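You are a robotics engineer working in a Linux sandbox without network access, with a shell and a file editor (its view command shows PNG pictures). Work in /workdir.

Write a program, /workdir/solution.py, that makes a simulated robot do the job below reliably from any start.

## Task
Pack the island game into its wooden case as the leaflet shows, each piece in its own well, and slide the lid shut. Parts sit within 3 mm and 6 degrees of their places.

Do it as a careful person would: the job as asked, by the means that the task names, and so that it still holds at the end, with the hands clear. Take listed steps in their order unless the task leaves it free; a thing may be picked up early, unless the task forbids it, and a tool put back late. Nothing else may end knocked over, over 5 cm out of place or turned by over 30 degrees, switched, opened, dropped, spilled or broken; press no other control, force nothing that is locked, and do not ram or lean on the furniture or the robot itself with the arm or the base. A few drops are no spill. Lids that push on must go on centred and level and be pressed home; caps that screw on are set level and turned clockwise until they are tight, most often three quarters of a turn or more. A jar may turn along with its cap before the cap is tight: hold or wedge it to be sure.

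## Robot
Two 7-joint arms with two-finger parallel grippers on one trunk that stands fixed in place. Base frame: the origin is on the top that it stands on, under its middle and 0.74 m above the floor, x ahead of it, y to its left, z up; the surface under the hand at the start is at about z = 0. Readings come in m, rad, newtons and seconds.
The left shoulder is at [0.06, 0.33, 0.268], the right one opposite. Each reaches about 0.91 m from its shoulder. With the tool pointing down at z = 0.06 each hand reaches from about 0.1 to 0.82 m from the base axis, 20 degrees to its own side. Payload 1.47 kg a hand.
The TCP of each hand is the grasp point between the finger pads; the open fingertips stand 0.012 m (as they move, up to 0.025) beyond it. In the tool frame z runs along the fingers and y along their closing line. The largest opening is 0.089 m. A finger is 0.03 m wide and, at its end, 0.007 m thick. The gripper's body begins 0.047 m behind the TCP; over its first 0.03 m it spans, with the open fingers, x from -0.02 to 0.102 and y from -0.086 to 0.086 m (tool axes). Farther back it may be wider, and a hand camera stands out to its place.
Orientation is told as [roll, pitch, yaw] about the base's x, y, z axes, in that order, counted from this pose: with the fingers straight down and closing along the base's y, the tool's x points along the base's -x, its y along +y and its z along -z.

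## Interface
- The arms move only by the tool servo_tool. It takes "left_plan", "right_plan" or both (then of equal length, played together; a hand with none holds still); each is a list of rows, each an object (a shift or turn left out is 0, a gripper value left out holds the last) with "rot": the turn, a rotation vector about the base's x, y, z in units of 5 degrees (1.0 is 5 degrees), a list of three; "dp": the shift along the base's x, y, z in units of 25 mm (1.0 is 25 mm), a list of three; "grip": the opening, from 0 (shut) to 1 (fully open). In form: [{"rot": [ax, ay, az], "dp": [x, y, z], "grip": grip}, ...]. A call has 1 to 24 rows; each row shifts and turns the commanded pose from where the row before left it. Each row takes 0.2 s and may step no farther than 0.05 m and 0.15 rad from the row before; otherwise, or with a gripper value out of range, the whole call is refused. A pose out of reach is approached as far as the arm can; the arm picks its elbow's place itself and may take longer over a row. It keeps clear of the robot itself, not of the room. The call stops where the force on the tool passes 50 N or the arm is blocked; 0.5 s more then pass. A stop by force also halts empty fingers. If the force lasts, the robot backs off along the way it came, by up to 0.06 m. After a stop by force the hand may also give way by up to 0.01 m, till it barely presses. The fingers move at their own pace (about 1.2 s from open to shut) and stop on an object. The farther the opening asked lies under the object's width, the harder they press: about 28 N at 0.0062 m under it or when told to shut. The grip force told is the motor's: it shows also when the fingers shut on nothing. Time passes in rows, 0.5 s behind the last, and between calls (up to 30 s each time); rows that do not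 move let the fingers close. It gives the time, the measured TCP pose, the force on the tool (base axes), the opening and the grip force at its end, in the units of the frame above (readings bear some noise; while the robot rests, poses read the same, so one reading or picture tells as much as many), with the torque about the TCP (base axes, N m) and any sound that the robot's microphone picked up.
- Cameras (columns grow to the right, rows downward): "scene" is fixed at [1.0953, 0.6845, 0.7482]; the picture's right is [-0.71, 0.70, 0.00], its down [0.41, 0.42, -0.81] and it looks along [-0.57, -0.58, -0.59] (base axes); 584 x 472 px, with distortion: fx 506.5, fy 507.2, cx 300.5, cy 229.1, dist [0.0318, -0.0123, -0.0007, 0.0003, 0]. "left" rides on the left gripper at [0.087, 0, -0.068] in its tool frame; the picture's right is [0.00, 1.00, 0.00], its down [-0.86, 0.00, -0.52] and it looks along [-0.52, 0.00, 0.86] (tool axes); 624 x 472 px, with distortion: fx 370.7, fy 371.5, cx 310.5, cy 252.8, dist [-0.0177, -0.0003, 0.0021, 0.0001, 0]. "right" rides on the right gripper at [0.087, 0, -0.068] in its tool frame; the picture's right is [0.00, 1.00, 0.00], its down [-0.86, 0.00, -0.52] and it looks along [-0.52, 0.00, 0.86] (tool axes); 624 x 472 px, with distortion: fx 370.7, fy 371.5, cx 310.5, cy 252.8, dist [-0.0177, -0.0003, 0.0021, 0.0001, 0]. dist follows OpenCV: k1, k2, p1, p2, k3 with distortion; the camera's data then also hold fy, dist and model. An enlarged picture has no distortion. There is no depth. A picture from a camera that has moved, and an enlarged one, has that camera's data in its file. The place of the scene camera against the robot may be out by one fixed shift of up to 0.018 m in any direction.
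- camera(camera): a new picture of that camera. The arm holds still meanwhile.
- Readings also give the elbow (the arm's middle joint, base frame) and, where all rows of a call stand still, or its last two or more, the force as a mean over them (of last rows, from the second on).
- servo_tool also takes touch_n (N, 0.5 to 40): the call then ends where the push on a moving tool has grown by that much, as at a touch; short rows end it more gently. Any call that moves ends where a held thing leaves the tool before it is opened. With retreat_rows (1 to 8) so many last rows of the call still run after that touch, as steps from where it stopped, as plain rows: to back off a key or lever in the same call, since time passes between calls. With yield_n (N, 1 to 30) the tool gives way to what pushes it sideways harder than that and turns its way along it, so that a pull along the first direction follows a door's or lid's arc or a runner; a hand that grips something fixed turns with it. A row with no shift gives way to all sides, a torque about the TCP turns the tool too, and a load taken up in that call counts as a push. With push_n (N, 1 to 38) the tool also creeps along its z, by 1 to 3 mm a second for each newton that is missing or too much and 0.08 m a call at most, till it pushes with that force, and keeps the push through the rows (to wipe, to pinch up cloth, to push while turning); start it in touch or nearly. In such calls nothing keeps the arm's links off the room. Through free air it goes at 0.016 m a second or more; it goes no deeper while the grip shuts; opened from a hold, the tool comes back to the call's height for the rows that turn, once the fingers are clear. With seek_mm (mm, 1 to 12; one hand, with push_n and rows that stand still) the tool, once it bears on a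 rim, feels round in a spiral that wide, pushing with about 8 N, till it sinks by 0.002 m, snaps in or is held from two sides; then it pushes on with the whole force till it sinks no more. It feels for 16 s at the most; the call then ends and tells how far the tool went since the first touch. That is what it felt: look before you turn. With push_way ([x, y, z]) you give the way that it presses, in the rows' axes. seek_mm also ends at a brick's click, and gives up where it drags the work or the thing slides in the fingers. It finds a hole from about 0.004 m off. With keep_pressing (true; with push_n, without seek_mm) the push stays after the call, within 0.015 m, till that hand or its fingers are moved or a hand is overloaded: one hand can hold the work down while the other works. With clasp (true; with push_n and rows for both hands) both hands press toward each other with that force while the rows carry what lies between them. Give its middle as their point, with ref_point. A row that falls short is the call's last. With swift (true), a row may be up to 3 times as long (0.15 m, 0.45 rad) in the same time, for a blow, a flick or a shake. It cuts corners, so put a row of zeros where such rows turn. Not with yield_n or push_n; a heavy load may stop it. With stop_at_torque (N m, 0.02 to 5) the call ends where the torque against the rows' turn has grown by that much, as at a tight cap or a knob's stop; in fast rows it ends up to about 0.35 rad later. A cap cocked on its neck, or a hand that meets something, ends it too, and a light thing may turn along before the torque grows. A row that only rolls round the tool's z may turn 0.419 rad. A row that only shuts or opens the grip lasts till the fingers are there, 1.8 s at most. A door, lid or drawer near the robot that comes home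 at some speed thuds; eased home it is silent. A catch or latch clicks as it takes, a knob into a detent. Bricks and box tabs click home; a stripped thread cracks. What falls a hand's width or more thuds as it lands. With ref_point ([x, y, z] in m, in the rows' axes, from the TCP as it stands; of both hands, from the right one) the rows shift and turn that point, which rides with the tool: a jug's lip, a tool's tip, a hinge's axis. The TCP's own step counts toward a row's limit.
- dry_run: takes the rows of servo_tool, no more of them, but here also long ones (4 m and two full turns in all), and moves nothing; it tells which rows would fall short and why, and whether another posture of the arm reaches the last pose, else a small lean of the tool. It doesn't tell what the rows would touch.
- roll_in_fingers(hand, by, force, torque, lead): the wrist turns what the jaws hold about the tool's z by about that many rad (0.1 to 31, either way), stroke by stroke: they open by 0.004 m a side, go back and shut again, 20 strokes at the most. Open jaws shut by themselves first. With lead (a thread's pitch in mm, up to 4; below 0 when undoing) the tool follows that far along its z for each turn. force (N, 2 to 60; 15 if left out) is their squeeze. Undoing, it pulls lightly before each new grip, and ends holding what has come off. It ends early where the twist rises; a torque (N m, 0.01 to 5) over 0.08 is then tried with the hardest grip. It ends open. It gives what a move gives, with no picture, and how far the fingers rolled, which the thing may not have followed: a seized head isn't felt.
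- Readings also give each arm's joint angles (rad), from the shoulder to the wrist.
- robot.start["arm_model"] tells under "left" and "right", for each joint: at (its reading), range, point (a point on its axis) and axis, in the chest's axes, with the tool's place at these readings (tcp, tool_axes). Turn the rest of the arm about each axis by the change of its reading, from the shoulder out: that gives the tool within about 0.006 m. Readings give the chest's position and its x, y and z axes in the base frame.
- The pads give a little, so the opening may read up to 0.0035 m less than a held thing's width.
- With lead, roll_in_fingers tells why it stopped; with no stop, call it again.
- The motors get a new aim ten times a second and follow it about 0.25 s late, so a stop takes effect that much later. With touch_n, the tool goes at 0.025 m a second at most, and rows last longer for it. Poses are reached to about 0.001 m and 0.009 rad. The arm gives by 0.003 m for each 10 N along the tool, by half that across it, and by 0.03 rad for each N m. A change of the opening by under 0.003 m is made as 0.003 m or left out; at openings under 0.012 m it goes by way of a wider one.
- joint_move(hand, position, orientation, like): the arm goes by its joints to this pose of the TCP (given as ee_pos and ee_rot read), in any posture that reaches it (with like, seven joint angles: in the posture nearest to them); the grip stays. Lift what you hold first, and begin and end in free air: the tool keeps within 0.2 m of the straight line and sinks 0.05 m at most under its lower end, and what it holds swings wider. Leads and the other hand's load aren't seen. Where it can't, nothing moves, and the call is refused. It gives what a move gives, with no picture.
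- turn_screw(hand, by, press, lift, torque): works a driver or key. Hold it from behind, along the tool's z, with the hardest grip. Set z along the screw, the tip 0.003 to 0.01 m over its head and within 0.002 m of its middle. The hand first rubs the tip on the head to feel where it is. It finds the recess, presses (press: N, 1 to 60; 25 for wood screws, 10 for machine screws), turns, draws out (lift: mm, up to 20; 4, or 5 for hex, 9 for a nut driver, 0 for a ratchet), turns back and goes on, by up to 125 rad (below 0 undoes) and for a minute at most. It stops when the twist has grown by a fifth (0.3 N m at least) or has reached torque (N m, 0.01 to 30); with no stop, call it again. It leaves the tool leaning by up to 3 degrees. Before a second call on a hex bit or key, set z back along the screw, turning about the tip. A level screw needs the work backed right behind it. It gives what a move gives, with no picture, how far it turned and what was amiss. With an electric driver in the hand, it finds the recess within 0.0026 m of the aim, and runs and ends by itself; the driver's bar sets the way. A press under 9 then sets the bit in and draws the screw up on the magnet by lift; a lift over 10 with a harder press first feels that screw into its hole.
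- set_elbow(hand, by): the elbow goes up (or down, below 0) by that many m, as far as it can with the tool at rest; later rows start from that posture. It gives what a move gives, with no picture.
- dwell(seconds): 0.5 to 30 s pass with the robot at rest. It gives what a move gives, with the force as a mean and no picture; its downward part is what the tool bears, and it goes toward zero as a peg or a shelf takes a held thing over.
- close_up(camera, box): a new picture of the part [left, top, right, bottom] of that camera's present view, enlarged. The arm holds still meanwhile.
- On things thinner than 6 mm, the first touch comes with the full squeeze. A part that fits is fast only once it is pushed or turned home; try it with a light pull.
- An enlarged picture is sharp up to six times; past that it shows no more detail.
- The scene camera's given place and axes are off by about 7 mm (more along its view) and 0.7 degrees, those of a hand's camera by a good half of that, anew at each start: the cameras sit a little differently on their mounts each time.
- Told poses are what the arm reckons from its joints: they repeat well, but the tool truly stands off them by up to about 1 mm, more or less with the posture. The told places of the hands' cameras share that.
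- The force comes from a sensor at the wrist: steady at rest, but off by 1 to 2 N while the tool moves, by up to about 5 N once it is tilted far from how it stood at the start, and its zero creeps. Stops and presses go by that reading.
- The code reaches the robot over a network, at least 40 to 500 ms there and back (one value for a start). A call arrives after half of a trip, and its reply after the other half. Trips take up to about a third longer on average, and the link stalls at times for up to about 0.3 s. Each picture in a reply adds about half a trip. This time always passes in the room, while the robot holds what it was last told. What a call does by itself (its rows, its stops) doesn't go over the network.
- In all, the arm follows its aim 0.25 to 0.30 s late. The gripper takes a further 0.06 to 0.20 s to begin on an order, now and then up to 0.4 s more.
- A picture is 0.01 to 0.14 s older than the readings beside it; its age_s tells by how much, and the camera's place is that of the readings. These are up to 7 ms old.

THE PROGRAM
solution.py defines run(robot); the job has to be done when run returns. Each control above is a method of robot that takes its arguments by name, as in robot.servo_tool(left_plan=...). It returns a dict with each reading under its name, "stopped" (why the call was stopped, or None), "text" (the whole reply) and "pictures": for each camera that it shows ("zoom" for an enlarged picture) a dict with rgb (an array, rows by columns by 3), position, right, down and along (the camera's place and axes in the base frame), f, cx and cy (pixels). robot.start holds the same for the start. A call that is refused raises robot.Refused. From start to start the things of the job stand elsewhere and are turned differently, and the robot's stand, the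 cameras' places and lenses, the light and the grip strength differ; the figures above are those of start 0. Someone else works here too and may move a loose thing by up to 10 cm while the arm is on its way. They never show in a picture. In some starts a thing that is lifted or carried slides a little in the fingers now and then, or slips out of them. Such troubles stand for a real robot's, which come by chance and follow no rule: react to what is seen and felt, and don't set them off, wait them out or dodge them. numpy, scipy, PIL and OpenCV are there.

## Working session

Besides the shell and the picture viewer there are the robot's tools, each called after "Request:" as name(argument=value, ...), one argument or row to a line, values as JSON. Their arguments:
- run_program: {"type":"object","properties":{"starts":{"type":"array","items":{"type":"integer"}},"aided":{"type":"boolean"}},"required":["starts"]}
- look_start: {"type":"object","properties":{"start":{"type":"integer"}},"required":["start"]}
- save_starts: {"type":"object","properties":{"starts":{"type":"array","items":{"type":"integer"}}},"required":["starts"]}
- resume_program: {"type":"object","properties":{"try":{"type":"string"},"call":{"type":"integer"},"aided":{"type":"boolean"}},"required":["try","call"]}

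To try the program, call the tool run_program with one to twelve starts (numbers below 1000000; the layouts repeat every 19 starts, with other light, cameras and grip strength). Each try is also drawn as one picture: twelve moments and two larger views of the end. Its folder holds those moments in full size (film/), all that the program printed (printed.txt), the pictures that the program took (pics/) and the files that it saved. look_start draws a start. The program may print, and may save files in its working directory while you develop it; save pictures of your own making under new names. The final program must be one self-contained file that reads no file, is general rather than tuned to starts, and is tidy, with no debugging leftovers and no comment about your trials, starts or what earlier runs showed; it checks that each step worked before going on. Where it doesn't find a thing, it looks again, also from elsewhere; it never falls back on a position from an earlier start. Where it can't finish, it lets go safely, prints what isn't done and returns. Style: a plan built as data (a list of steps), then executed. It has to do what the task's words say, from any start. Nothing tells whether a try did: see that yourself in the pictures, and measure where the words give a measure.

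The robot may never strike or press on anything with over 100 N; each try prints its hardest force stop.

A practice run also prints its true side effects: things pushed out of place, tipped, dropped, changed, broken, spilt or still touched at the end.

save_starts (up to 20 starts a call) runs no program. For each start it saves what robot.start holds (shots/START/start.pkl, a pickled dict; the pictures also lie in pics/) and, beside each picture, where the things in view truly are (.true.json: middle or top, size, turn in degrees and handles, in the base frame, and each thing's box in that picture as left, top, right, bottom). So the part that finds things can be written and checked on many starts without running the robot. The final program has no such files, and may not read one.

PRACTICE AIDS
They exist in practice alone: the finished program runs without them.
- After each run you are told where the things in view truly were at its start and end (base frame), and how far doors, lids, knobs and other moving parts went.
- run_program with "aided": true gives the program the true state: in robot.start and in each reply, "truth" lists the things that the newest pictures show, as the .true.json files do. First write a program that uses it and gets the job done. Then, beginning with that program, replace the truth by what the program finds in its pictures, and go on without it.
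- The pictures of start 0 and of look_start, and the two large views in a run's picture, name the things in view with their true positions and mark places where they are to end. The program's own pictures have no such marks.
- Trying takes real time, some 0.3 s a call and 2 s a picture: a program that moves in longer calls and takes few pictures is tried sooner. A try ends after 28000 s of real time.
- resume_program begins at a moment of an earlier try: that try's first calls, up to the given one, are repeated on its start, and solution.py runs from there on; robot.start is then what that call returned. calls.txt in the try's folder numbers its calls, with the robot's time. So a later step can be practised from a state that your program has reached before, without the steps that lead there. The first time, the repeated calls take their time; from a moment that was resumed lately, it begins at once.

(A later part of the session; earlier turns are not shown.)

```bash
cd /workdir && cat dev/p5_world.py
```

```text
# ------------------------------------------------------------ world and grips

Grip = namedtuple("Grip", "pose width opening")         # pose: the tool in the thing's frame
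Load = namedtuple("Load", "name pose width origin")     # pose: the thing in the tool's frame
RELEASE = 3.5                                           # how much wider than a piece the fingers open in the case
CASE_GRIPS = [Grip(turn("z", side) @ shift(0, 81, 28 + finger_reach(8)) @ turn("z", flip) @ DOWN, 8, 20)
              for side in (0, 180) for flip in (0, 180)]
LID_GRIP = Grip(shift(108.5, 0, LID_THICKNESS + 2 + finger_reach(14)) @ turn("z", 90) @ DOWN, 14, 36)


class World:
    """Where the things were last seen; the packed pieces count as parts of the case."""

    def __init__(self):
        self.poses, self.shapes, self.packed = {}, dict(SHAPES), set()
        self.lost = {}                  # the last known poses of things that have to be searched for
        self.failed_grips = []

    def note_lost(self, name):
        if name in self.poses:
            self.lost[name] = self.poses.pop(name)

    def note_packed(self, name):
        self.packed.add(name)
        self.shapes["case"] = CaseShape(self.packed)
        del self.poses[name]

    def note_loose(self, name):
        self.packed.remove(name)
        self.shapes["case"] = CaseShape(self.packed)
        self.poses[name] = self.seat(name)

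    def walls(self, *left_out):
        return [solid.at(pose) for name, pose in self.poses.items() if name not in left_out
                for solid in self.shapes[name].solids]

    def floors(self, *left_out, sunk=0.0):
        return [floor.at(shift(z=-sunk) @ pose) for name, pose in self.poses.items() if name not in left_out
                for floor in self.shapes[name].floors]

    def screens(self, name):
        return self.walls(name) + self.floors(name, sunk=1.0)

    def clearances(self, points, *left_out):
        """How far the points keep from the table and from each part of each thing."""
        solids = self.walls(*left_out) + self.floors(*left_out)
        return np.array([points[:, 2].min(), *(solid.distance(points).min() for solid in solids)])

    def crowding(self, tools, gap, name, wanted=3.0):
        """How badly the hand lacks the wanted clearance at each of these poses; infinite where it does not fit."""
        points = hand_points(gap) @ tools[:, :3, :3].transpose(0, 2, 1) + tools[:, None, :3, 3]
        low, high = points.min(0) - wanted, points.max(0) + wanted
        clearances = [points[..., 2].min(1)]
        for solid in self.walls(name) + self.floors(name):
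            corners = solid.corners()
            close = ((low < corners.max(0)) & (high > corners.min(0))).all(1)
            if close.any():
                clearances.append(solid.distance(points[:, close]).min(1))
        lack = np.maximum(wanted - np.array(clearances), 0)
        return np.where(lack.max(0) > wanted + 0.5, np.inf, (lack ** 2).sum(0))

    def free_spots(self, name):
        """The roomiest places on the floors of the trays, where a piece can be set down."""
        spots = []
        for tray in (tray for tray in ("right tray", "left tray") if tray in self.poses):
            places = apply(self.poses[tray], grid(range(-100, 101, 10), range(-100, 101, 10), [5]))
            room = np.min([wall.distance(places + 10 * UP) for wall in self.walls(name)], axis=0)
            for _ in range(2):
                if room.max() > np.linalg.norm(SHAPES[name].size) / 2 + 5:
                    spots.append(places[room.argmax()])
                    room[np.linalg.norm(places - spots[-1], axis=1) < 70] = 0
        return spots

    def case_grips(self):
        """The grips on the case's walls that the packed pieces leave room for."""
        pieces = [SHAPES[name].solids[0].at(seat_in_case(name)) for name in self.packed]
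        return [grip for grip in CASE_GRIPS
                if all(piece.distance(apply(grip.pose, hand_points(grip.opening))).min() > 1 for piece in pieces)]

    def rest_height(self, name, pose):
        """The height of the thing's origin if it lay, turned as in pose, on what is under it."""
        if name not in WELLS:
            return 17.0 if name == "lid" else 0.0
        column = level(np.tile(pose[:2, 3], (40, 1)), 0) + np.arange(0.5, 40)[:, None] * UP
        ground = max([0, *(np.ceil(column[floor.distance(column) < 0, 2]).max(initial=0) for floor in self.floors())])
        return ground + pose[2, 3] - SHAPES[name].bottom(pose)

    def seat(self, name):
        """The pose of a piece that sits in its well."""
        return self.poses["case"] @ seat_in_case(name)

    def is_seated(self, name, pose):
        seat, twins = self.seat(name), SHAPES[name].twins
        if SHAPES[name].round:
            return near(pose, seat, 2.5, 180) and lean(pose) < 5
        return any(near(pose @ twin, seat, 2.5, 5) for twin in twins)

    def shows_seated(self, name, views):
        basis = freedom(0.6, 0.6, 3, 2, 2, 2)
        fit = refine(views, SHAPES[name], self.seat(name), basis, self.screens(name))
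        return is_sure(fit) and self.is_seated(name, fit.pose)

    def lid_place(self, short, lift=0.6):
        """The pose of the lid in line with its grooves, short of shut by that much."""
        return self.poses["case"] @ shift(3.5 + short, 0, LEDGE + lift)

    def lid_shortfall(self):
        """How far the lid has yet to slide; infinite if its nose is not in line with the grooves."""
        lid = inverse(self.lid_place(0)) @ self.poses["lid"]
        x, y, z = apply(lid, (-115.5, 0, 0))
        return x + 115.5 if abs(y) < 6 and abs(z) < 7 and abs(heading(lid)) < 5 else np.inf

    def detect(self, name, view, attitudes=None, region=WORKSPACE, slack=0.0):
        shape = self.shapes[name]
        return detect(view, shape, attitudes or shape.attitudes[:1], lambda pose: self.rest_height(name, pose),
                      region, self.walls(name), slack)

    def refit(self, name, views, pose, spread, flat):
        """Fit a thing that may be off from pose by spread, if flat only along the table."""
        angle = np.degrees(min(2 * spread / SHAPES[name].size.max(), 0.2))
        tilt = () if flat else (spread, angle, angle)
        return refine(views, self.shapes[name], pose, freedom(spread, spread, *tilt, yaw=angle), self.screens(name))

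    def track(self, name, views, spread=3.0):
        """Follow a thing near where it was last seen; returns the merit of the fit, or 0 if it is not there."""
        fit = self.refit(name, views, self.poses[name], spread, flat=name != "lid")
        if not is_sure(fit):
            return 0.0
        self.poses[name] = fit.pose
        return merit(fit)

    def locate(self, name, views, guess):
        """Work out from views from several sides how a thing lies near guess; tells whether it is there."""
        shape, blocks, middle = SHAPES[name], self.screens(name), guess[:3, 3]
        guesses = [guess] + [fit.pose for view in views
                             for fit in self.detect(name, view, shape.attitudes, Block(middle - 35, middle + 35))[:2]]
        fit = max((self.refit(name, views, pose, 4.0 if name in WELLS else 12.0, False) for pose in guesses), key=merit)
        if name in WELLS and merit(fit) < 0.8:
            fit = max(fit, tumble(views, shape, middle, blocks), key=merit)
        pose = by_print(views, shape, fit.pose, blocks, shape.doubles)
        fit = max(fit._replace(pose=pose), self.refit(name, views, pose, 2.0, False), key=merit)
        if merit(fit) < 0.6:
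            return False
        pose = fit.pose
        if shape.round:
            pose = pose @ turn("z", np.degrees(np.arctan2(-pose[2, 0], pose[2, 1])))
        if name != "lid" and near(pose, levelled(pose), 1, 200 / shape.size.max()):
            pose = levelled(pose)
            if abs(pose[2, 3] - self.rest_height(name, pose)) < 2.5:
                pose[2, 3] = self.rest_height(name, pose)
        self.poses[name] = pose
        return True


def levelled(pose):
    """The pose with the axis that is nearest to the vertical set upright."""
    axis = pose[:3, abs(pose[2, :3]).argmax()]
    normal = np.cross(axis * np.sign(axis[2]), UP)
    return nudge(pose, np.r_[0, 0, 0, unit(normal) * np.arcsin(np.linalg.norm(normal))])


def way_out(tool):
    """The direction nearest to straight up that leads along the fingers' pads."""
    return unit(UP - tool[:3, 1] * tool[2, 1])


@functools.lru_cache(maxsize=None)
def piece_grips(shape):
    """For each direction from which a piece can be pinched: its width, tool poses in its frame and their costs."""
    grips, places = [], grid((0, -4.5, 4.5, -10, 10, -16, 16, -23, 23), np.arange(7, -30, -1.5))
    for (frame, width, patch), tilt, flip in itertools.product(shape.pinches, range(0, 360, 15), (0, 180)):
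        axes = turn("y", tilt) @ DOWN @ turn("z", flip)
        x, _, z = apply(inverse(axes), patch).T
        firm = [(offset, bite) for offset, bite in places
                for held in [(abs(x - offset) < 13.5) & (bite - 36 < z) & (z < bite - 2.5)]
                if held.any() and np.hypot(x[held].std(), z[held].std()) > 3.5]
        if firm:
            tools = [frame @ axes @ shift(offset, 0, bite - finger_reach(width)) for offset, bite in firm]
            grips.append((width, np.array(tools), np.array([(7 - bite + abs(offset)) / 2 for offset, bite in firm])))
    return grips


def choose_grip(world, name, goals, reachable):
    """The best grip that takes a piece from where it lies to one of the goals, and that goal; None if there is none.

    Of the piece's like poses, the one that the grip refers to is noted in the world.
    """
    twins, grips = SHAPES[name].twins, piece_grips(SHAPES[name])
    poses = [world.poses[name] @ twin for twin in twins] + goals

    @functools.lru_cache(maxsize=None)
    def hindrance(way, place, play):
        width, tools, _ = grips[way]
        tools = poses[place] @ tools
        costs = world.crowding(tools, min(width + play, OPEN), name)
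        if abs(tools[0, 2, 1]) > 0.1:
            costs += world.crowding(shift(*20 * way_out(tools[0])) @ tools, min(width + play, OPEN), name)
        for failed in world.failed_grips:
            if near(tools[0], failed, 60, 20):
                costs += 15 * (np.linalg.norm(tools[:, :3, 3] - failed[:3, 3], axis=1) < 8)
        return costs + (0 if costs.min() < np.inf and reachable(tools[costs.argmin()]) else np.inf)

    options = []
    for way, (_, tools, _) in enumerate(grips):
        angles = [(place, tool_yaw(tool), lean(tool @ DOWN)) for place, tool in enumerate(poses @ tools[0])]
        angles = [angle for angle in angles if angle[2] < 66]
        options += [((abs(wrap(end - 180)) + abs(wrap(end - start))) / 60 + (first + last) / 15, way, lying, goal)
                    for lying, start, first in angles if lying < len(twins)
                    for goal, end, last in angles if goal >= len(twins)]
    best, least, limit = None, np.inf, np.inf
    for awkwardness, way, lying, goal in sorted(options):
        if awkwardness > min(least, limit):
            break
        width, tools, costs = grips[way]
        if best is None and hindrance(way, lying, RELEASE).min() == np.inf:
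            continue
        costs = costs + awkwardness + hindrance(way, goal, RELEASE)
        for play in (16, 8, RELEASE):
            if costs.min() + (16 - play) / 2 < least:
                total = costs + (16 - play) / 2 + hindrance(way, lying, play)
                if total.min() < least:
                    least, limit = total.min(), min(limit, awkwardness + 3)
                    best = poses[lying], Grip(tools[total.argmin()], width, min(width + play, OPEN)), poses[goal]
    if best is None:
        return None
    world.poses[name] = best[0]
    return best[1:]
```

```bash
cd /workdir && sed -n 1,330p dev/p6_job.py
```

```text
# ----------------------------------------------------------------------- job

FREE = 76.0                                          # height above which the way is clear
MIDDLE = np.array([480.0, 0.0, 0.0])                 # where both hands reach well
SWIVELS = (0.0, -0.3, 0.3, -0.6, 0.6, -0.9, 0.9)
CASE_LIFTS, LID_LIFTS = (10, 28, 45, 62), (72, 110, 150)
LID_CLEAR, LID_FED = 246.0, 190.0                    # the lid's way to go from outside the case, and once fed in


class Worker:
    """Both hands and what they know: getting about, looking, taking and putting down."""

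    def __init__(self, robot):
        readings = dict(robot.start)
        self.hands = self.left, self.right = [Hand(robot, name, readings) for name in ("left", "right")]
        self.world = World()
        self.poses = self.world.poses

    # Getting about

    def other(self, hand):
        return self.left if hand is self.right else self.right

    def nearer_hand(self, point):
        return self.left if point[1] > 80 else self.right

    def room(self, hand, joints, other_joints):
        """How far the arm keeps from the leaflet and, less margins, from the other arm and the things below."""
        tool, balls = hand.arm.layout(joints)
        arm, other = hand.arm, self.other(hand).arm
        gaps = [(cdist(balls, other.layout(other_joints)[1]) - arm.radii[:, None] - other.radii).min() - 30,
                (balls[:, 2] - arm.radii)[arm.carriers < 6].min() - FREE]
        if "leaflet" in self.poses:
            card = SHAPES["leaflet"].solids[0].at(self.poses["leaflet"])
            gaps += [(card.distance(balls) - arm.radii).min(), card.distance(apply(tool, hand_points(OPEN))).min()]
        return min(gaps)

    def posture(self, hand, poses, start=None):
        """Joint angles for the first pose that leave room at all the poses, or None.

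        With start, also on the way from those angles; without, the other arm counts as parked.
        """
        other = self.other(hand)
        other_joints = other.arm.solve(other.parking) if start is None else other.joints
        best, most = None, 5.0
        for swivel in SWIVELS:
            postures = [hand.arm.solve(pose, swivel) for pose in poses]
            if all(joints is not None for joints in postures) and np.ptp(postures, axis=0).max() < 2:
                way = [] if start is None else np.linspace(start, postures[0], 9)[2:-1]
                room = min(self.room(hand, joints, other_joints) for joints in [*way, *postures])
                if room > most:
                    best, most = postures[0], room + 2
                if most > 35:
                    break
        return best

    def lowest(self, hand, tool):
        """The height of the lowest point of the hand and its load, with the hand at tool."""
        points = [hand_points(round(hand.gap))]
        if hand.load:
            points += [solid.at(hand.load.pose).corners() for solid in SHAPES[hand.load.name].solids]
        return apply(tool, np.vstack(points))[:, 2].min()

    def raised(self, hand, tool, height=FREE):
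        """The pose straight above tool at which the hand and its load are in free air."""
        return shift(z=max(0.0, height - self.lowest(hand, tool))) @ tool

    def travel(self, hand, goal, *ahead):
        """Go to goal without sagging on the way, in a posture that also suits the poses ahead."""
        joints = self.posture(hand, [goal, *ahead], hand.joints)
        if joints is None:
            raise Trouble(f"the {hand.name} hand has no clear way")
        heights = [self.lowest(hand, hand.arm.layout(on_way)[0]) for on_way in np.linspace(hand.joints, joints, 12)]
        sag = min(heights[0], heights[-1], FREE) - min(heights)
        hop = shift(z=sag if sag > 3 else 0)
        if sag > 3:
            hand.move(hop @ hand.aim)
        arrived = hand.jump(hop @ goal, joints)
        self.check_load(hand)
        if not arrived:
            raise Trouble(f"the {hand.name} hand did not get where it should")
        if sag > 3:
            hand.move(goal)

    def rise(self, hand):
        goal = self.raised(hand, hand.pose)
        if not near(goal, hand.pose, 3, 1):
            hand.move(goal, step=18)
        self.check_load(hand)

    def park(self, hand):
        if not near(hand.pose, hand.parking, 10, 5):
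            self.rise(hand)
            self.travel(hand, hand.parking)

    def engage(self, hand):
        """Make way for this hand."""
        if not self.other(hand).load:
            self.park(self.other(hand))
        self.rise(hand)

    # Looking

    def look(self, hand, point, distance, yaw=180, slant=20):
        """A view of the point from about that side, or from as near to it as the arm gets."""
        self.engage(hand)
        for swing, tip in sorted(grid((0, -20, 20, -45, 45), (0, -15, 15, -30)).tolist(), key=np.linalg.norm):
            goal = self.raised(hand, gaze(point, distance, yaw + swing, slant + tip), FREE + 15)
            if self.posture(hand, [goal], hand.joints) is not None:
                if not near(hand.pose, goal, 5, 2):
                    self.travel(hand, goal)
                break
        if not hand.load and hand.gap < OPEN - 5:
            hand.set_gap(OPEN)
        return hand.view()

    def looker(self, point):
        """The hand to look at a point with: one that holds a piece, one that holds nothing big, or the nearer."""
        for hand in self.hands:
            if hand.load:
                return hand if hand.load.name in WELLS else self.other(hand)
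        return self.nearer_hand(point)

    def vantages(self, last):
        """Wide views, first of the place where a thing was last seen, then of the whole table."""
        spots = [] if last is None else [last[:3, 3] * [1, 1, 0]]
        spots += sorted((MIDDLE + [0, y, 0] for y in (0, -320, 380)),
                        key=lambda spot: 0 if last is None else abs(spot[1] - last[1, 3]))
        for yaw, slant, distance in ((180, 12, 340), (110, 32, 380), (250, 32, 380)):
            for spot in spots:
                yield self.look(self.looker(spot), spot, distance, yaw, slant)

    def inspect(self, name, guess):
        """Look closely from three sides at what may be the thing, however it lies; tells whether it is."""
        point, distance, views = guess[:3, 3], 170 + SHAPES[name].size.max() / 2, []
        for yaw in (90, 270, 180):
            eyes = {slant: (gaze(point, distance, yaw, slant) @ CAMERA)[:3, 3] for slant in (32, 22, 12, 2)}
            slant = next((slant for slant, eye in eyes.items() if name not in WELLS
                          or not any(wall.hides(point - 6 * UP, eye) for wall in self.world.walls(name))), 10)
            views.append(self.look(self.looker(point), point, distance, yaw, slant))
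        return self.world.locate(name, views, guess)

    def find(self, name):
        """Search for a thing that is not where it was, from one place after another."""
        self.world.note_lost(name)
        rejected = []
        for number, view in enumerate(self.vantages(self.world.lost.get(name))):
            fits = [fit for fit in self.world.detect(name, view, SHAPES[name].attitudes)
                    if merit(fit) > 0.55 - 0.015 * number and not any(near(fit.pose, pose, 15, 180) for pose in rejected)]
            if fits:
                if self.inspect(name, fits[0].pose):
                    return
                rejected.append(fits[0].pose)
        raise Trouble(f"the {name} is nowhere to be seen")

    def spot(self, name, view, region=WORKSPACE, slack=0.0):
        """Note where the view shows the thing standing upright; tells whether it does."""
        for fit in self.world.detect(name, view, region=region, slack=slack)[:1]:
            if merit(fit) > 0.62 and fit.edges > 0.58:
                self.poses[name] = fit.pose
                self.read_print(name, view)
                return True
        return False

    def read_print(self, name, view):
        """Tell by its print which way a thing faces."""
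        shape, pose = SHAPES[name], self.poses[name]
        doubles = [double for double in shape.doubles if lean(pose @ double @ inverse(pose)) < 20]
        self.poses[name] = by_print([view], shape, pose, self.world.screens(name), doubles)

    def follow(self, name, view):
        """Bring a thing's pose up to date; tells whether it had stayed in its place."""
        before = self.poses[name]
        if self.world.track(name, [view]):
            return near(before, self.poses[name], 6, 180 if SHAPES[name].round else 12)
        if name != "case" or not self.spot(name, view):
            self.find(name)
        return False

    def glance(self, name):
        """Look whether a thing is still in its place, and search for it if not; tells whether it was."""
        if name not in self.poses:
            self.find(name)
            return False
        point = self.poses[name][:3, 3]
        distance, yaw, slant = (210, 200, 38) if name in WELLS else (280, 180, 20)
        view = self.look(self.looker(point), point, distance, yaw, slant)
        stayed = self.follow(name, view)
        if stayed and name in WELLS:
            self.read_print(name, view)
            neighbours = [other for other in WELLS if other != name and other in self.poses
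                          and near(self.poses[other], self.poses[name], 125, 180)
                          and view.sees(self.poses[other][None, :3, 3], self.world.walls(other), 50)[0]]
            return self.world.track(name, [view]) > 0.66 and all(self.world.track(other, [view]) for other in neighbours)
        return stayed

    def examine(self, name):
        """Find out exactly how a thing lies."""
        if name not in self.poses or not self.inspect(name, self.poses[name]):
            self.find(name)

    def survey(self, side, names):
        """Find the tray on one side and the named things there."""
        hand, tray = getattr(self, side), side + " tray"
        missing = [tray, *names]
        for distance, yaw, slant in ((430, 180, 10), (350, 180, 36), (380, 130, 36), (380, 230, 36)):
            middle = self.poses.get(tray, shift(MIDDLE[0], self.poses["case"][1, 3] + 320 * hand.side))[:3, 3]
            view = self.look(hand, middle, distance, yaw, slant)
            for name in [name for name in names if name in missing]:
                if (name in self.poses and self.world.track(name, [view]) > 0.6
                        or self.spot(name, view, slack=3.0 * (name == "lid"))):
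                    missing.remove(name)
            if tray in missing:
                pose, clearness = find_tray(view, middle, self.world.walls(tray))
                if clearness > 0.68:
                    self.poses[tray] = pose
                    missing.remove(tray)
            if not missing:
                break
        for name in names:
            if name in missing:
                self.examine(name)
            elif name in WELLS and lean(self.poses[name]) < 1:
                self.poses[name][2, 3] = self.world.rest_height(name, self.poses[name])

    def take_stock(self, known):
        """See where the trays and the loose things are by now, other than the known one."""
        loose = [name for name in [*WELLS, "lid"] if name in self.poses and name != known]
        for hand in self.hands:
            self.survey(hand.name, [name for name in loose if self.nearer_hand(self.poses[name][:3, 3]) is hand])

    # Taking and putting down

    def take(self, hand, name, grip):
        """Close the fingers on a thing, looking before each move whether it is still there."""
        self.engage(hand)
        tool = self.poses[name] @ grip.pose
        lead_in = shift(*20 * way_out(tool))
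        self.travel(hand, self.raised(hand, lead_in @ tool, FREE + 12), tool)
        hand.set_gap(grip.opening)
        if not self.follow(name, hand.view()):
            raise Trouble(f"the {name} has moved")
        tool = self.poses[name] @ grip.pose @ shift(y=-np.median(hand.offsets))
        hand.move(self.raised(hand, lead_in @ tool, FREE + 4))
        if hand.move(lead_in @ tool, touch_n=5) is None:
            hand.move(tool, touch_n=4)
        if not near(hand.pose, tool, 3.5, 2):
            self.world.failed_grips.append(tool)
            raise Trouble(f"something is in the way to the {name}")
        if not self.world.track(name, [hand.view()], 1.5) or not near(hand.pose, self.poses[name] @ grip.pose, 4, 20):
            self.world.failed_grips.append(tool)
            raise Trouble(f"the {name} is not between the fingers")
        hand.set_gap(grip.width - 6 if name in WELLS else 0)
        if not -4 < hand.gap - grip.width < 2.5:
            hand.set_gap(max(grip.opening, hand.gap + RELEASE))
            self.world.failed_grips.append(tool)
            raise Trouble(f"the fingers missed the {name}")
        x, _, z = apply(inverse(hand.pose) @ self.poses[name] @ grip.pose, (0, 0, 0))
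        hand.load = Load(name, shift(x, np.median(hand.offsets), z) @ inverse(grip.pose), hand.gap, self.poses[name])

    def check_load(self, hand):
        """Note where the held thing is, or that it is no longer held."""
        if hand.load:
            name, pose, width, _ = hand.load
            self.poses[name] = hand.pose @ pose
            if hand.gap < width - 3:
                hand.load = None
                self.world.note_lost(name)
                raise Trouble(f"the {name} slipped out of the fingers")

    def measure_load(self, hand, view):
        """See how the held thing sits between the fingers, where it may have slid and turned."""
        def fit_from(pose, *spreads):
            return refine([view], SHAPES[name], pose, freedom(*spreads, frame=tool), self.world.screens(name))

        self.check_load(hand)
        name, tool = hand.load.name, hand.pose
        steady, slid = fit_from(self.poses[name], 0.7, 0.3), fit_from(self.poses[name], 3, 0.3, 4, 0, 8)
        if max(steady.edges, slid.edges) < 0.85:
            starts = [nudge(self.poses[name], np.r_[-drop * way_out(tool), np.radians(pitch) * tool[:3, 1]])
                      for drop, pitch in grid(range(0, 22, 3), (0, -7, 7, -14, 14))]
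            slid = max(slid, *(fit_from(pose, 2, 0.3, 2, 0, 4) for pose in starts), key=merit)
            slid = max(slid, fit_from(slid.pose, 2, 0.3, 2, 0, 4), key=merit)
        aside = np.linalg.norm(np.cross((slid.pose - steady.pose)[:3, 3], unit(steady.pose[:3, 3] - view.eye)))
        moved = slid.edges > steady.edges + 0.12 and (aside > 1 or not near(slid.pose, steady.pose, 3, 3))
        fit = slid if moved else steady
        hand.load = hand.load._replace(pose=inverse(tool) @ fit.pose)
        self.poses[name] = fit.pose
        if name in WELLS and fit.edges > 0.8:
            hand.offsets.append(hand.load.pose[1, 3])

    def release(self, hand, by):
        self.check_load(hand)
        hand.set_gap(hand.gap + by)
        hand.load = None

    def put_down(self, hand, goal):
        """Lower the held thing from free air onto its goal and let go of it."""
        name, tool = hand.load.name, goal @ inverse(hand.load.pose)
        hand.move(shift(z=5) @ tool, touch_n=4)
        if near(hand.pose, tool, 7, 3):
            hand.move(shift(z=-2) @ tool, step=1.5, touch_n=3)
        roomy = self.world.crowding(hand.pose[None], round(hand.gap + 10), name)[0] < np.inf
        self.release(hand, 10 if roomy else RELEASE)
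        self.poses[name] = goal
        self.rise(hand)

    def swing(self, hand, name, hold, goal, lifts):
        """Tool poses that lift a big thing, take it over goal and turn it there; None if there is no such way."""
        start = self.poses[name]
        outline = np.vstack([solid.frame() for solid in SHAPES[name].solids])
        short = wrap(heading(goal) - heading(start))
        for angle, lift in itertools.product((short, short - np.copysign(360, short)), lifts):
            places = [(spot, 0) for spot in np.linspace(start[:2, 3], goal[:2, 3], 3)]
            places += [(goal[:2, 3], part) for part in np.linspace(0, angle, int(abs(angle) / 25) + 2)[1:]]
            poses = [shift(*spot, lift) @ turn("z", heading(start) + part) for spot, part in places]
            tools = [pose @ inverse(hold) for pose in [start, *poses, goal]]
            if (all(self.world.clearances(apply(pose, outline), name)[1:].min() > 8 for pose in poses[1:])
                    and all(self.posture(hand, pair) is not None for pair in zip(tools, tools[1:]))):
                return tools[1:-1]
        return None

    def carry(self, name, grips, hands, goal, lifts):
        """Take a big thing by the handiest of the grips and bring it over goal; returns the hand that holds it."""
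        for hand in hands:
            plans = [(self.swing(hand, name, inverse(grip.pose), goal, lifts), grip) for grip in grips]
            plans = [(max(np.linalg.norm(tool[:2, 3] - hand.arm.shoulder[:2]) for tool in tools) + 30 * len(tools),
                      grip) for tools, grip in plans if tools]
            if plans:
                self.take(hand, name, min(plans, key=lambda plan: plan[0])[1])
```

```bash
cd /workdir && sed -n 331,600p dev/p6_job.py; cat dev/p7_plan.py
```

```text
                self.bring(hand, goal, lifts)
                return hand
        raise Trouble(f"there is no way to carry the {name}")

    def bring(self, hand, goal, lifts):
        """Bring the big thing that the hand holds over goal."""
        tools = self.swing(hand, hand.load.name, hand.load.pose, goal, lifts)
        if tools is None:
            raise Trouble(f"there is no way to carry the {hand.load.name}")
        hand.move(tools[0], step=8)
        self.check_load(hand)
        for tool in tools[1:]:
            self.travel(hand, tool)

    def hover(self, hand, goal):
        """Bring the held piece through free air over goal; returns the view from there."""
        self.engage(hand)
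        tool = goal @ inverse(hand.load.pose)
        self.travel(hand, self.raised(hand, tool), tool)
        view = hand.view()
        self.measure_load(hand, view)
        return view

    def lay(self, hand, goal):
        """Set the held piece down outside its well."""
        self.hover(hand, goal)
        hand.move(self.raised(hand, goal @ inverse(hand.load.pose), FREE - 6))
        self.put_down(hand, goal)


class Packer(Worker):
    """The steps of the job."""

    def __init__(self, robot):
        super().__init__(robot)
        self.stand = None               # the pose of the case when it was last found to stand well
        self.handled = set()

    def find_leaflet(self):
        """Find the leaflet's stand between the shoulders, which the arms have to keep clear of."""
        starts = [shift(x, y) @ turn("z", yaw) for x, y, yaw in grid((200, 250), range(-160, 161, 40), (83, 97))]
        for yaw in (180, 160, 200, 140, 220):
            view = self.look(self.right, (250, 0, 90), 480, yaw, 45)
            fit = max((refine([view], SHAPES["leaflet"], start, freedom(15, 15, 6, 1, 1, 5)) for start in starts),
                      key=merit)
            if fit.edges > 0.72:
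                self.poses["leaflet"] = fit.pose
                return
        raise Trouble("the leaflet is nowhere to be seen")

    def find_case(self):
        if not any(self.spot("case", view, slack=6.0) for view in self.vantages(None)):
            raise Trouble("the case is nowhere to be seen")

    def calibrate(self, side):
        """Work out how a hand's camera truly sits and sees colours, from four views of the case."""
        hand, fits = getattr(self, side), []
        for aside, distance, yaw in ((-30, 270, 90), (30, 270, 270), (-70, 200, 180), (70, 200, 180)):
            view = self.look(hand, self.poses["case"][:3, 3] + [0, aside, 30], distance, yaw, 26)
            fits.append(self.world.refit("case", [view], self.poses["case"], 6.0, False))
            if fits[-1].edges < 0.7:
                self.find_case()
                raise Trouble("the case has moved")
        mount, case, misfit = solve_mount([match for fit in fits for match in fit.matches], self.poses["case"])
        if misfit > 0.9:
            raise Trouble(f"the views of the {side} camera do not agree")
        hand.mount, self.poses["case"] = mount, case
        hand.gains = hand.gains * np.median([fit.matches[0][0].balance(fit.pose) for fit in fits], axis=0)

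    def lid_trouble(self, pose):
        """How much room and reach would be missing for the packing and the lid if the case stood at pose."""
        lid_way = apply(pose, Block((-130, -125, 60), (370, 125, 100)).frame())
        far_well, handle = apply(pose, [(89, 0, 0), (360, 0, 0)])
        return (np.maximum(-self.world.clearances(lid_way, "case", "lid"), 0).max()
                + sum(max(np.linalg.norm(point[:2] - hand.arm.shoulder[:2]) - 650, 0)
                      for hand, point in ((self.right, far_well), (self.left, handle), (self.left, pose[:3, 3]))))

    def arrange_case(self):
        """Stand the case between the trays with its open end to the left, where the lid has room to slide in."""
        def cost(pose):
            tight = np.maximum(10 - self.world.clearances(apply(pose, outline), "case")[1:], 0).max()
            return 10 * tight + self.lid_trouble(pose) + np.linalg.norm(pose[:3, 3] - MIDDLE) / 20

        if self.stand is not None and "case" in self.poses and near(self.poses["case"], self.stand, 15, 6):
            return
        if not self.glance("case") or self.stand is not None:
            self.take_stock("case")
        case, outline = self.poses["case"], Block((-120, -85, 3), (120, 85, 64)).frame()
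        goal = min((shift(x, y) @ turn("z", 90) for x, y in grid(range(440, 521, 20), range(-140, 141, 7))), key=cost)
        if (lean(case) > 0.5 or case[2, 3] > 2 or abs(wrap(heading(case) - 90)) > 15
                or self.lid_trouble(case) > self.lid_trouble(goal) + 10):
            hand = self.left if case[1, 3] + goal[1, 3] > 0 else self.right
            hand = self.carry("case", self.world.case_grips(), [hand, self.other(hand)], goal, CASE_LIFTS)
            self.put_down(hand, goal)
            if not self.glance("case"):
                raise Trouble("the case does not stand where it should")
        self.stand = self.poses["case"]

    def plan_move(self, name):
        """A hand, a grip and a goal that get a piece nearer to sitting in its well, and whether that is its seat.

        Where it cannot go straight there, it goes to a tray: upright if possible, else turned half way or as it lies.
        """
        shape, nearer = SHAPES[name], self.nearer_hand(self.poses[name][:3, 3])
        stages = [[self.world.seat(name) @ twin for twin in shape.twins]]
        attitudes = shape.attitudes + (shape.doubles[1:] if shape.round else [])
        for tilt in (0, 90, 180):
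            stages.append([shift(*spot) @ shift(z=-shape.bottom(attitude)) @ turn("z", yaw) @ attitude
                           for attitude in attitudes if abs(lean(attitude) - tilt) < 1
                           for spot in self.world.free_spots(name) for yaw in range(0, 360, 30)])
        for goals, hand in itertools.product(stages, (nearer, self.other(nearer))):
            plan = choose_grip(self.world, name, goals,
                               lambda tool: self.posture(hand, [shift(z=80) @ tool, tool]) is not None)
            if plan:
                return hand, *plan, goals is stages[0]
        raise Trouble(f"there is no way to take the {name}")

    def insert(self, hand, twin, radius):
        """Lower the held piece into its well, trying all round at radius if it meets the rim; tells if it went in."""
        name = hand.load.name
        if not self.follow("case", self.hover(hand, self.world.seat(name) @ twin)):
            return False
        tool, rim = self.world.seat(name) @ twin @ inverse(hand.load.pose), INSERT_TOP - WELLS[name].floor
        if self.world.crowding((shift(z=2) @ tool)[None], round(hand.gap), name)[0] == np.inf:
            raise Trouble(f"the {name} has slid too far in the fingers")
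        inward = self.poses["case"][:3, 1] * 2.5 * (WELLS[name].y < -40)
        hand.move(shift(*inward) @ self.raised(hand, tool, FREE - 6))
        for x, y in [(0, 0), *oval(radius, sides=int(7 * radius))]:
            if hand.move(shift(x, y, rim + 2) @ tool, touch_n=4) is None:
                hand.move(shift(x, y, -1.5) @ tool, step=2, touch_n=3)
            self.check_load(hand)
            height = hand.pose[2, 3] - tool[2, 3]
            if not rim - 4.5 < height < rim + 1.5:
                return height < rim
        return False

    def seat(self, hand, twin):
        """Put the held piece into its well and let go of it; tells whether it is then seen to sit there."""
        name = hand.load.name
        if not any(self.insert(hand, twin, radius) for radius in (0.9, 1.6, 0.9, 2.4)):
            raise Trouble(f"the {name} does not go into its well")
        self.release(hand, RELEASE)
        self.rise(hand)
        hand.set_gap(OPEN)
        view = hand.view()
        return self.follow("case", view) and self.world.shows_seated(name, [view])

    def pack(self, name):
        """Put a piece into its well, in several moves if it has fallen over."""
        self.arrange_case()
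        if name in self.handled or not self.glance(name):
            self.glance("case")
            self.examine(name)
            self.take_stock(name)
        self.handled.add(name)
        for _ in range(5):
            if self.world.is_seated(name, self.poses[name]):
                break
            hand, grip, goal, final = self.plan_move(name)
            self.take(hand, name, grip)
            if not final:
                self.lay(hand, goal)
            elif self.seat(hand, inverse(self.world.seat(name)) @ goal):
                break
            self.examine(name)
        else:
            raise Trouble(f"the {name} does not sit in its well")
        self.world.note_packed(name)

    def review(self):
        """See that each piece still sits in its well, and put back any that does not."""
        self.glance("case")
        middle = apply(self.poses["case"], (0, 0, 30))
        views = [self.look(self.left, middle, 250, yaw, 25) for yaw in (120, 240)]
        if not all(self.follow("case", view) for view in views):
            raise Trouble("the case has moved")
        for name in WELLS:
            if name in self.world.packed:
                self.world.note_loose(name)
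            if name in self.poses and self.world.shows_seated(name, views):
                self.world.note_packed(name)
            else:
                self.pack(name)

    def sight_lid(self, along):
        """See with the right camera, looking at that part of the case, how far the held lid has yet to slide."""
        self.check_load(self.left)
        case = self.poses["case"]
        view = self.look(self.right, apply(case, (along, 0, 50)), 320, heading(case), 42)
        if not self.follow("case", view):
            raise Trouble("the case has moved")
        self.check_load(self.left)
        if not any(self.world.track("lid", [view], spread) > 0.7 for spread in (3.0, 10.0, 3.0)):
            raise Trouble("the lid is not where the hand should hold it")
        self.left.load = self.left.load._replace(pose=inverse(self.left.pose) @ self.poses["lid"])
        return self.world.lid_shortfall()

    def steer_lid(self, short, lift=0.6):
        """Move the held lid along the line of the grooves; tells whether it went freely."""
        stopped = self.left.move(self.world.lid_place(short, lift) @ inverse(self.left.load.pose), step=5, touch_n=2.5)
        self.check_load(self.left)
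        return not stopped

    def feed_lid(self):
        """Bring the lid to the case's open end and feed its nose into the grooves."""
        if "lid" in self.handled:
            self.examine("lid")
            self.glance("case")
        self.handled.add("lid")
        if self.world.lid_shortfall() < LID_CLEAR - 20:
            self.take(self.left, "lid", LID_GRIP)
            self.steer_lid(self.world.lid_shortfall())
            places = []
        else:
            self.arrange_case()
            self.examine("lid")
            self.carry("lid", [LID_GRIP], [self.left], self.world.lid_place(LID_CLEAR, 3), LID_LIFTS)
            self.measure_load(self.left, self.left.view())
            self.sight_lid(110)
            self.steer_lid(LID_CLEAR - 6, 2.5)
            self.sight_lid(110)
            places = [(235, 2.5), (220, 2.5), (210, 0.6)]
        if places or self.world.lid_shortfall() > LID_FED:
            all(self.steer_lid(*place) for place in [*places, (LID_FED - 20, 0.6)])
            if self.sight_lid(110) > LID_FED + 25:
                raise Trouble("the lid does not enter its grooves")

    def shut_lid(self):
        """Slide the lid up to the far wall, bit by bit, then let go of it and see that it is shut."""
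        hand = self.left
        if not hand.load:
            self.feed_lid()
        for _ in range(12):
            short = self.sight_lid(-20)
            if not 0.8 < short < np.inf:
                break
            self.steer_lid(max(short - 50, 4) if short > 8 else -2)
        self.release(hand, 10)
        self.rise(hand)
        middle = apply(self.poses["case"], (-30, 0, LEDGE))
        views = [self.look(hand, middle, 260, heading(self.poses["case"]) + swing, 35) for swing in (0, 60)]
        if not (self.world.track("lid", views) and self.world.track("case", views, 7.0)
                and abs(self.world.lid_shortfall()) < 1.5):
            raise Trouble("the lid is not shut")

    def withdraw(self):
        for hand in self.hands:
            self.park(hand)

    def let_go(self):
        """Put whatever a hand holds back where it came from."""
        for hand in (hand for hand in self.hands if hand.load):
            self.check_load(hand)
            name, origin = hand.load.name, hand.load.origin
            if name in WELLS:
                self.lay(hand, origin)
                continue
            self.park(self.other(hand))
            if name == "lid" and self.world.lid_shortfall() < LID_CLEAR:
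                hand.move(shift(*self.poses["lid"][:3, 0] * (LID_CLEAR - self.world.lid_shortfall())) @ hand.aim, step=5)
                self.check_load(hand)
            self.bring(hand, origin, LID_LIFTS if name == "lid" else CASE_LIFTS)
            self.put_down(hand, origin)
# ---------------------------------------------------------------------- plan

Step = namedtuple("Step", "aim action arguments")
ATTEMPTS = 6

PLAN = [
    Step("find the leaflet", Packer.find_leaflet, ()),
    Step("find the case", Packer.find_case, ()),
    Step("check the right camera against the case", Packer.calibrate, ("right",)),
    Step("find the leaflet more exactly", Packer.find_leaflet, ()),
    Step("find the things on the right", Packer.survey,
         ("right", ("red box", "blue box", "green box", "yellow box", "teal deck", "orange deck", "sand timer",
                    "lighthouse", "first die"))),
    Step("check the left camera against the case", Packer.calibrate, ("left",)),
    Step("find the things on the left", Packer.survey, ("left", ("lid", "coin pot", "second die"))),
    Step("stand the case so that the lid can slide in", Packer.arrange_case, ()),
    *[Step(f"put the {name} into its well", Packer.pack, (name,)) for name in WELLS],
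    Step("see that all pieces sit in their wells", Packer.review, ()),
    Step("feed the lid into its grooves", Packer.feed_lid, ()),
    Step("slide the lid shut", Packer.shut_lid, ()),
    Step("take the hands away", Packer.withdraw, ()),
]


def run(robot):
    packer = Packer(robot)
    for number, step in enumerate(PLAN):
        for attempt in range(ATTEMPTS):
            try:
                if attempt:
                    packer.let_go()
                step.action(packer, *step.arguments)
                break
            except (Trouble, robot.Refused) as trouble:
                print(f"Trying to {step.aim}: {trouble}.")
        else:
            print("Not done: " + "; ".join(step.aim for step in PLAN[number:]) + ".")
            return
    print("The game is packed and the lid is shut.")
```

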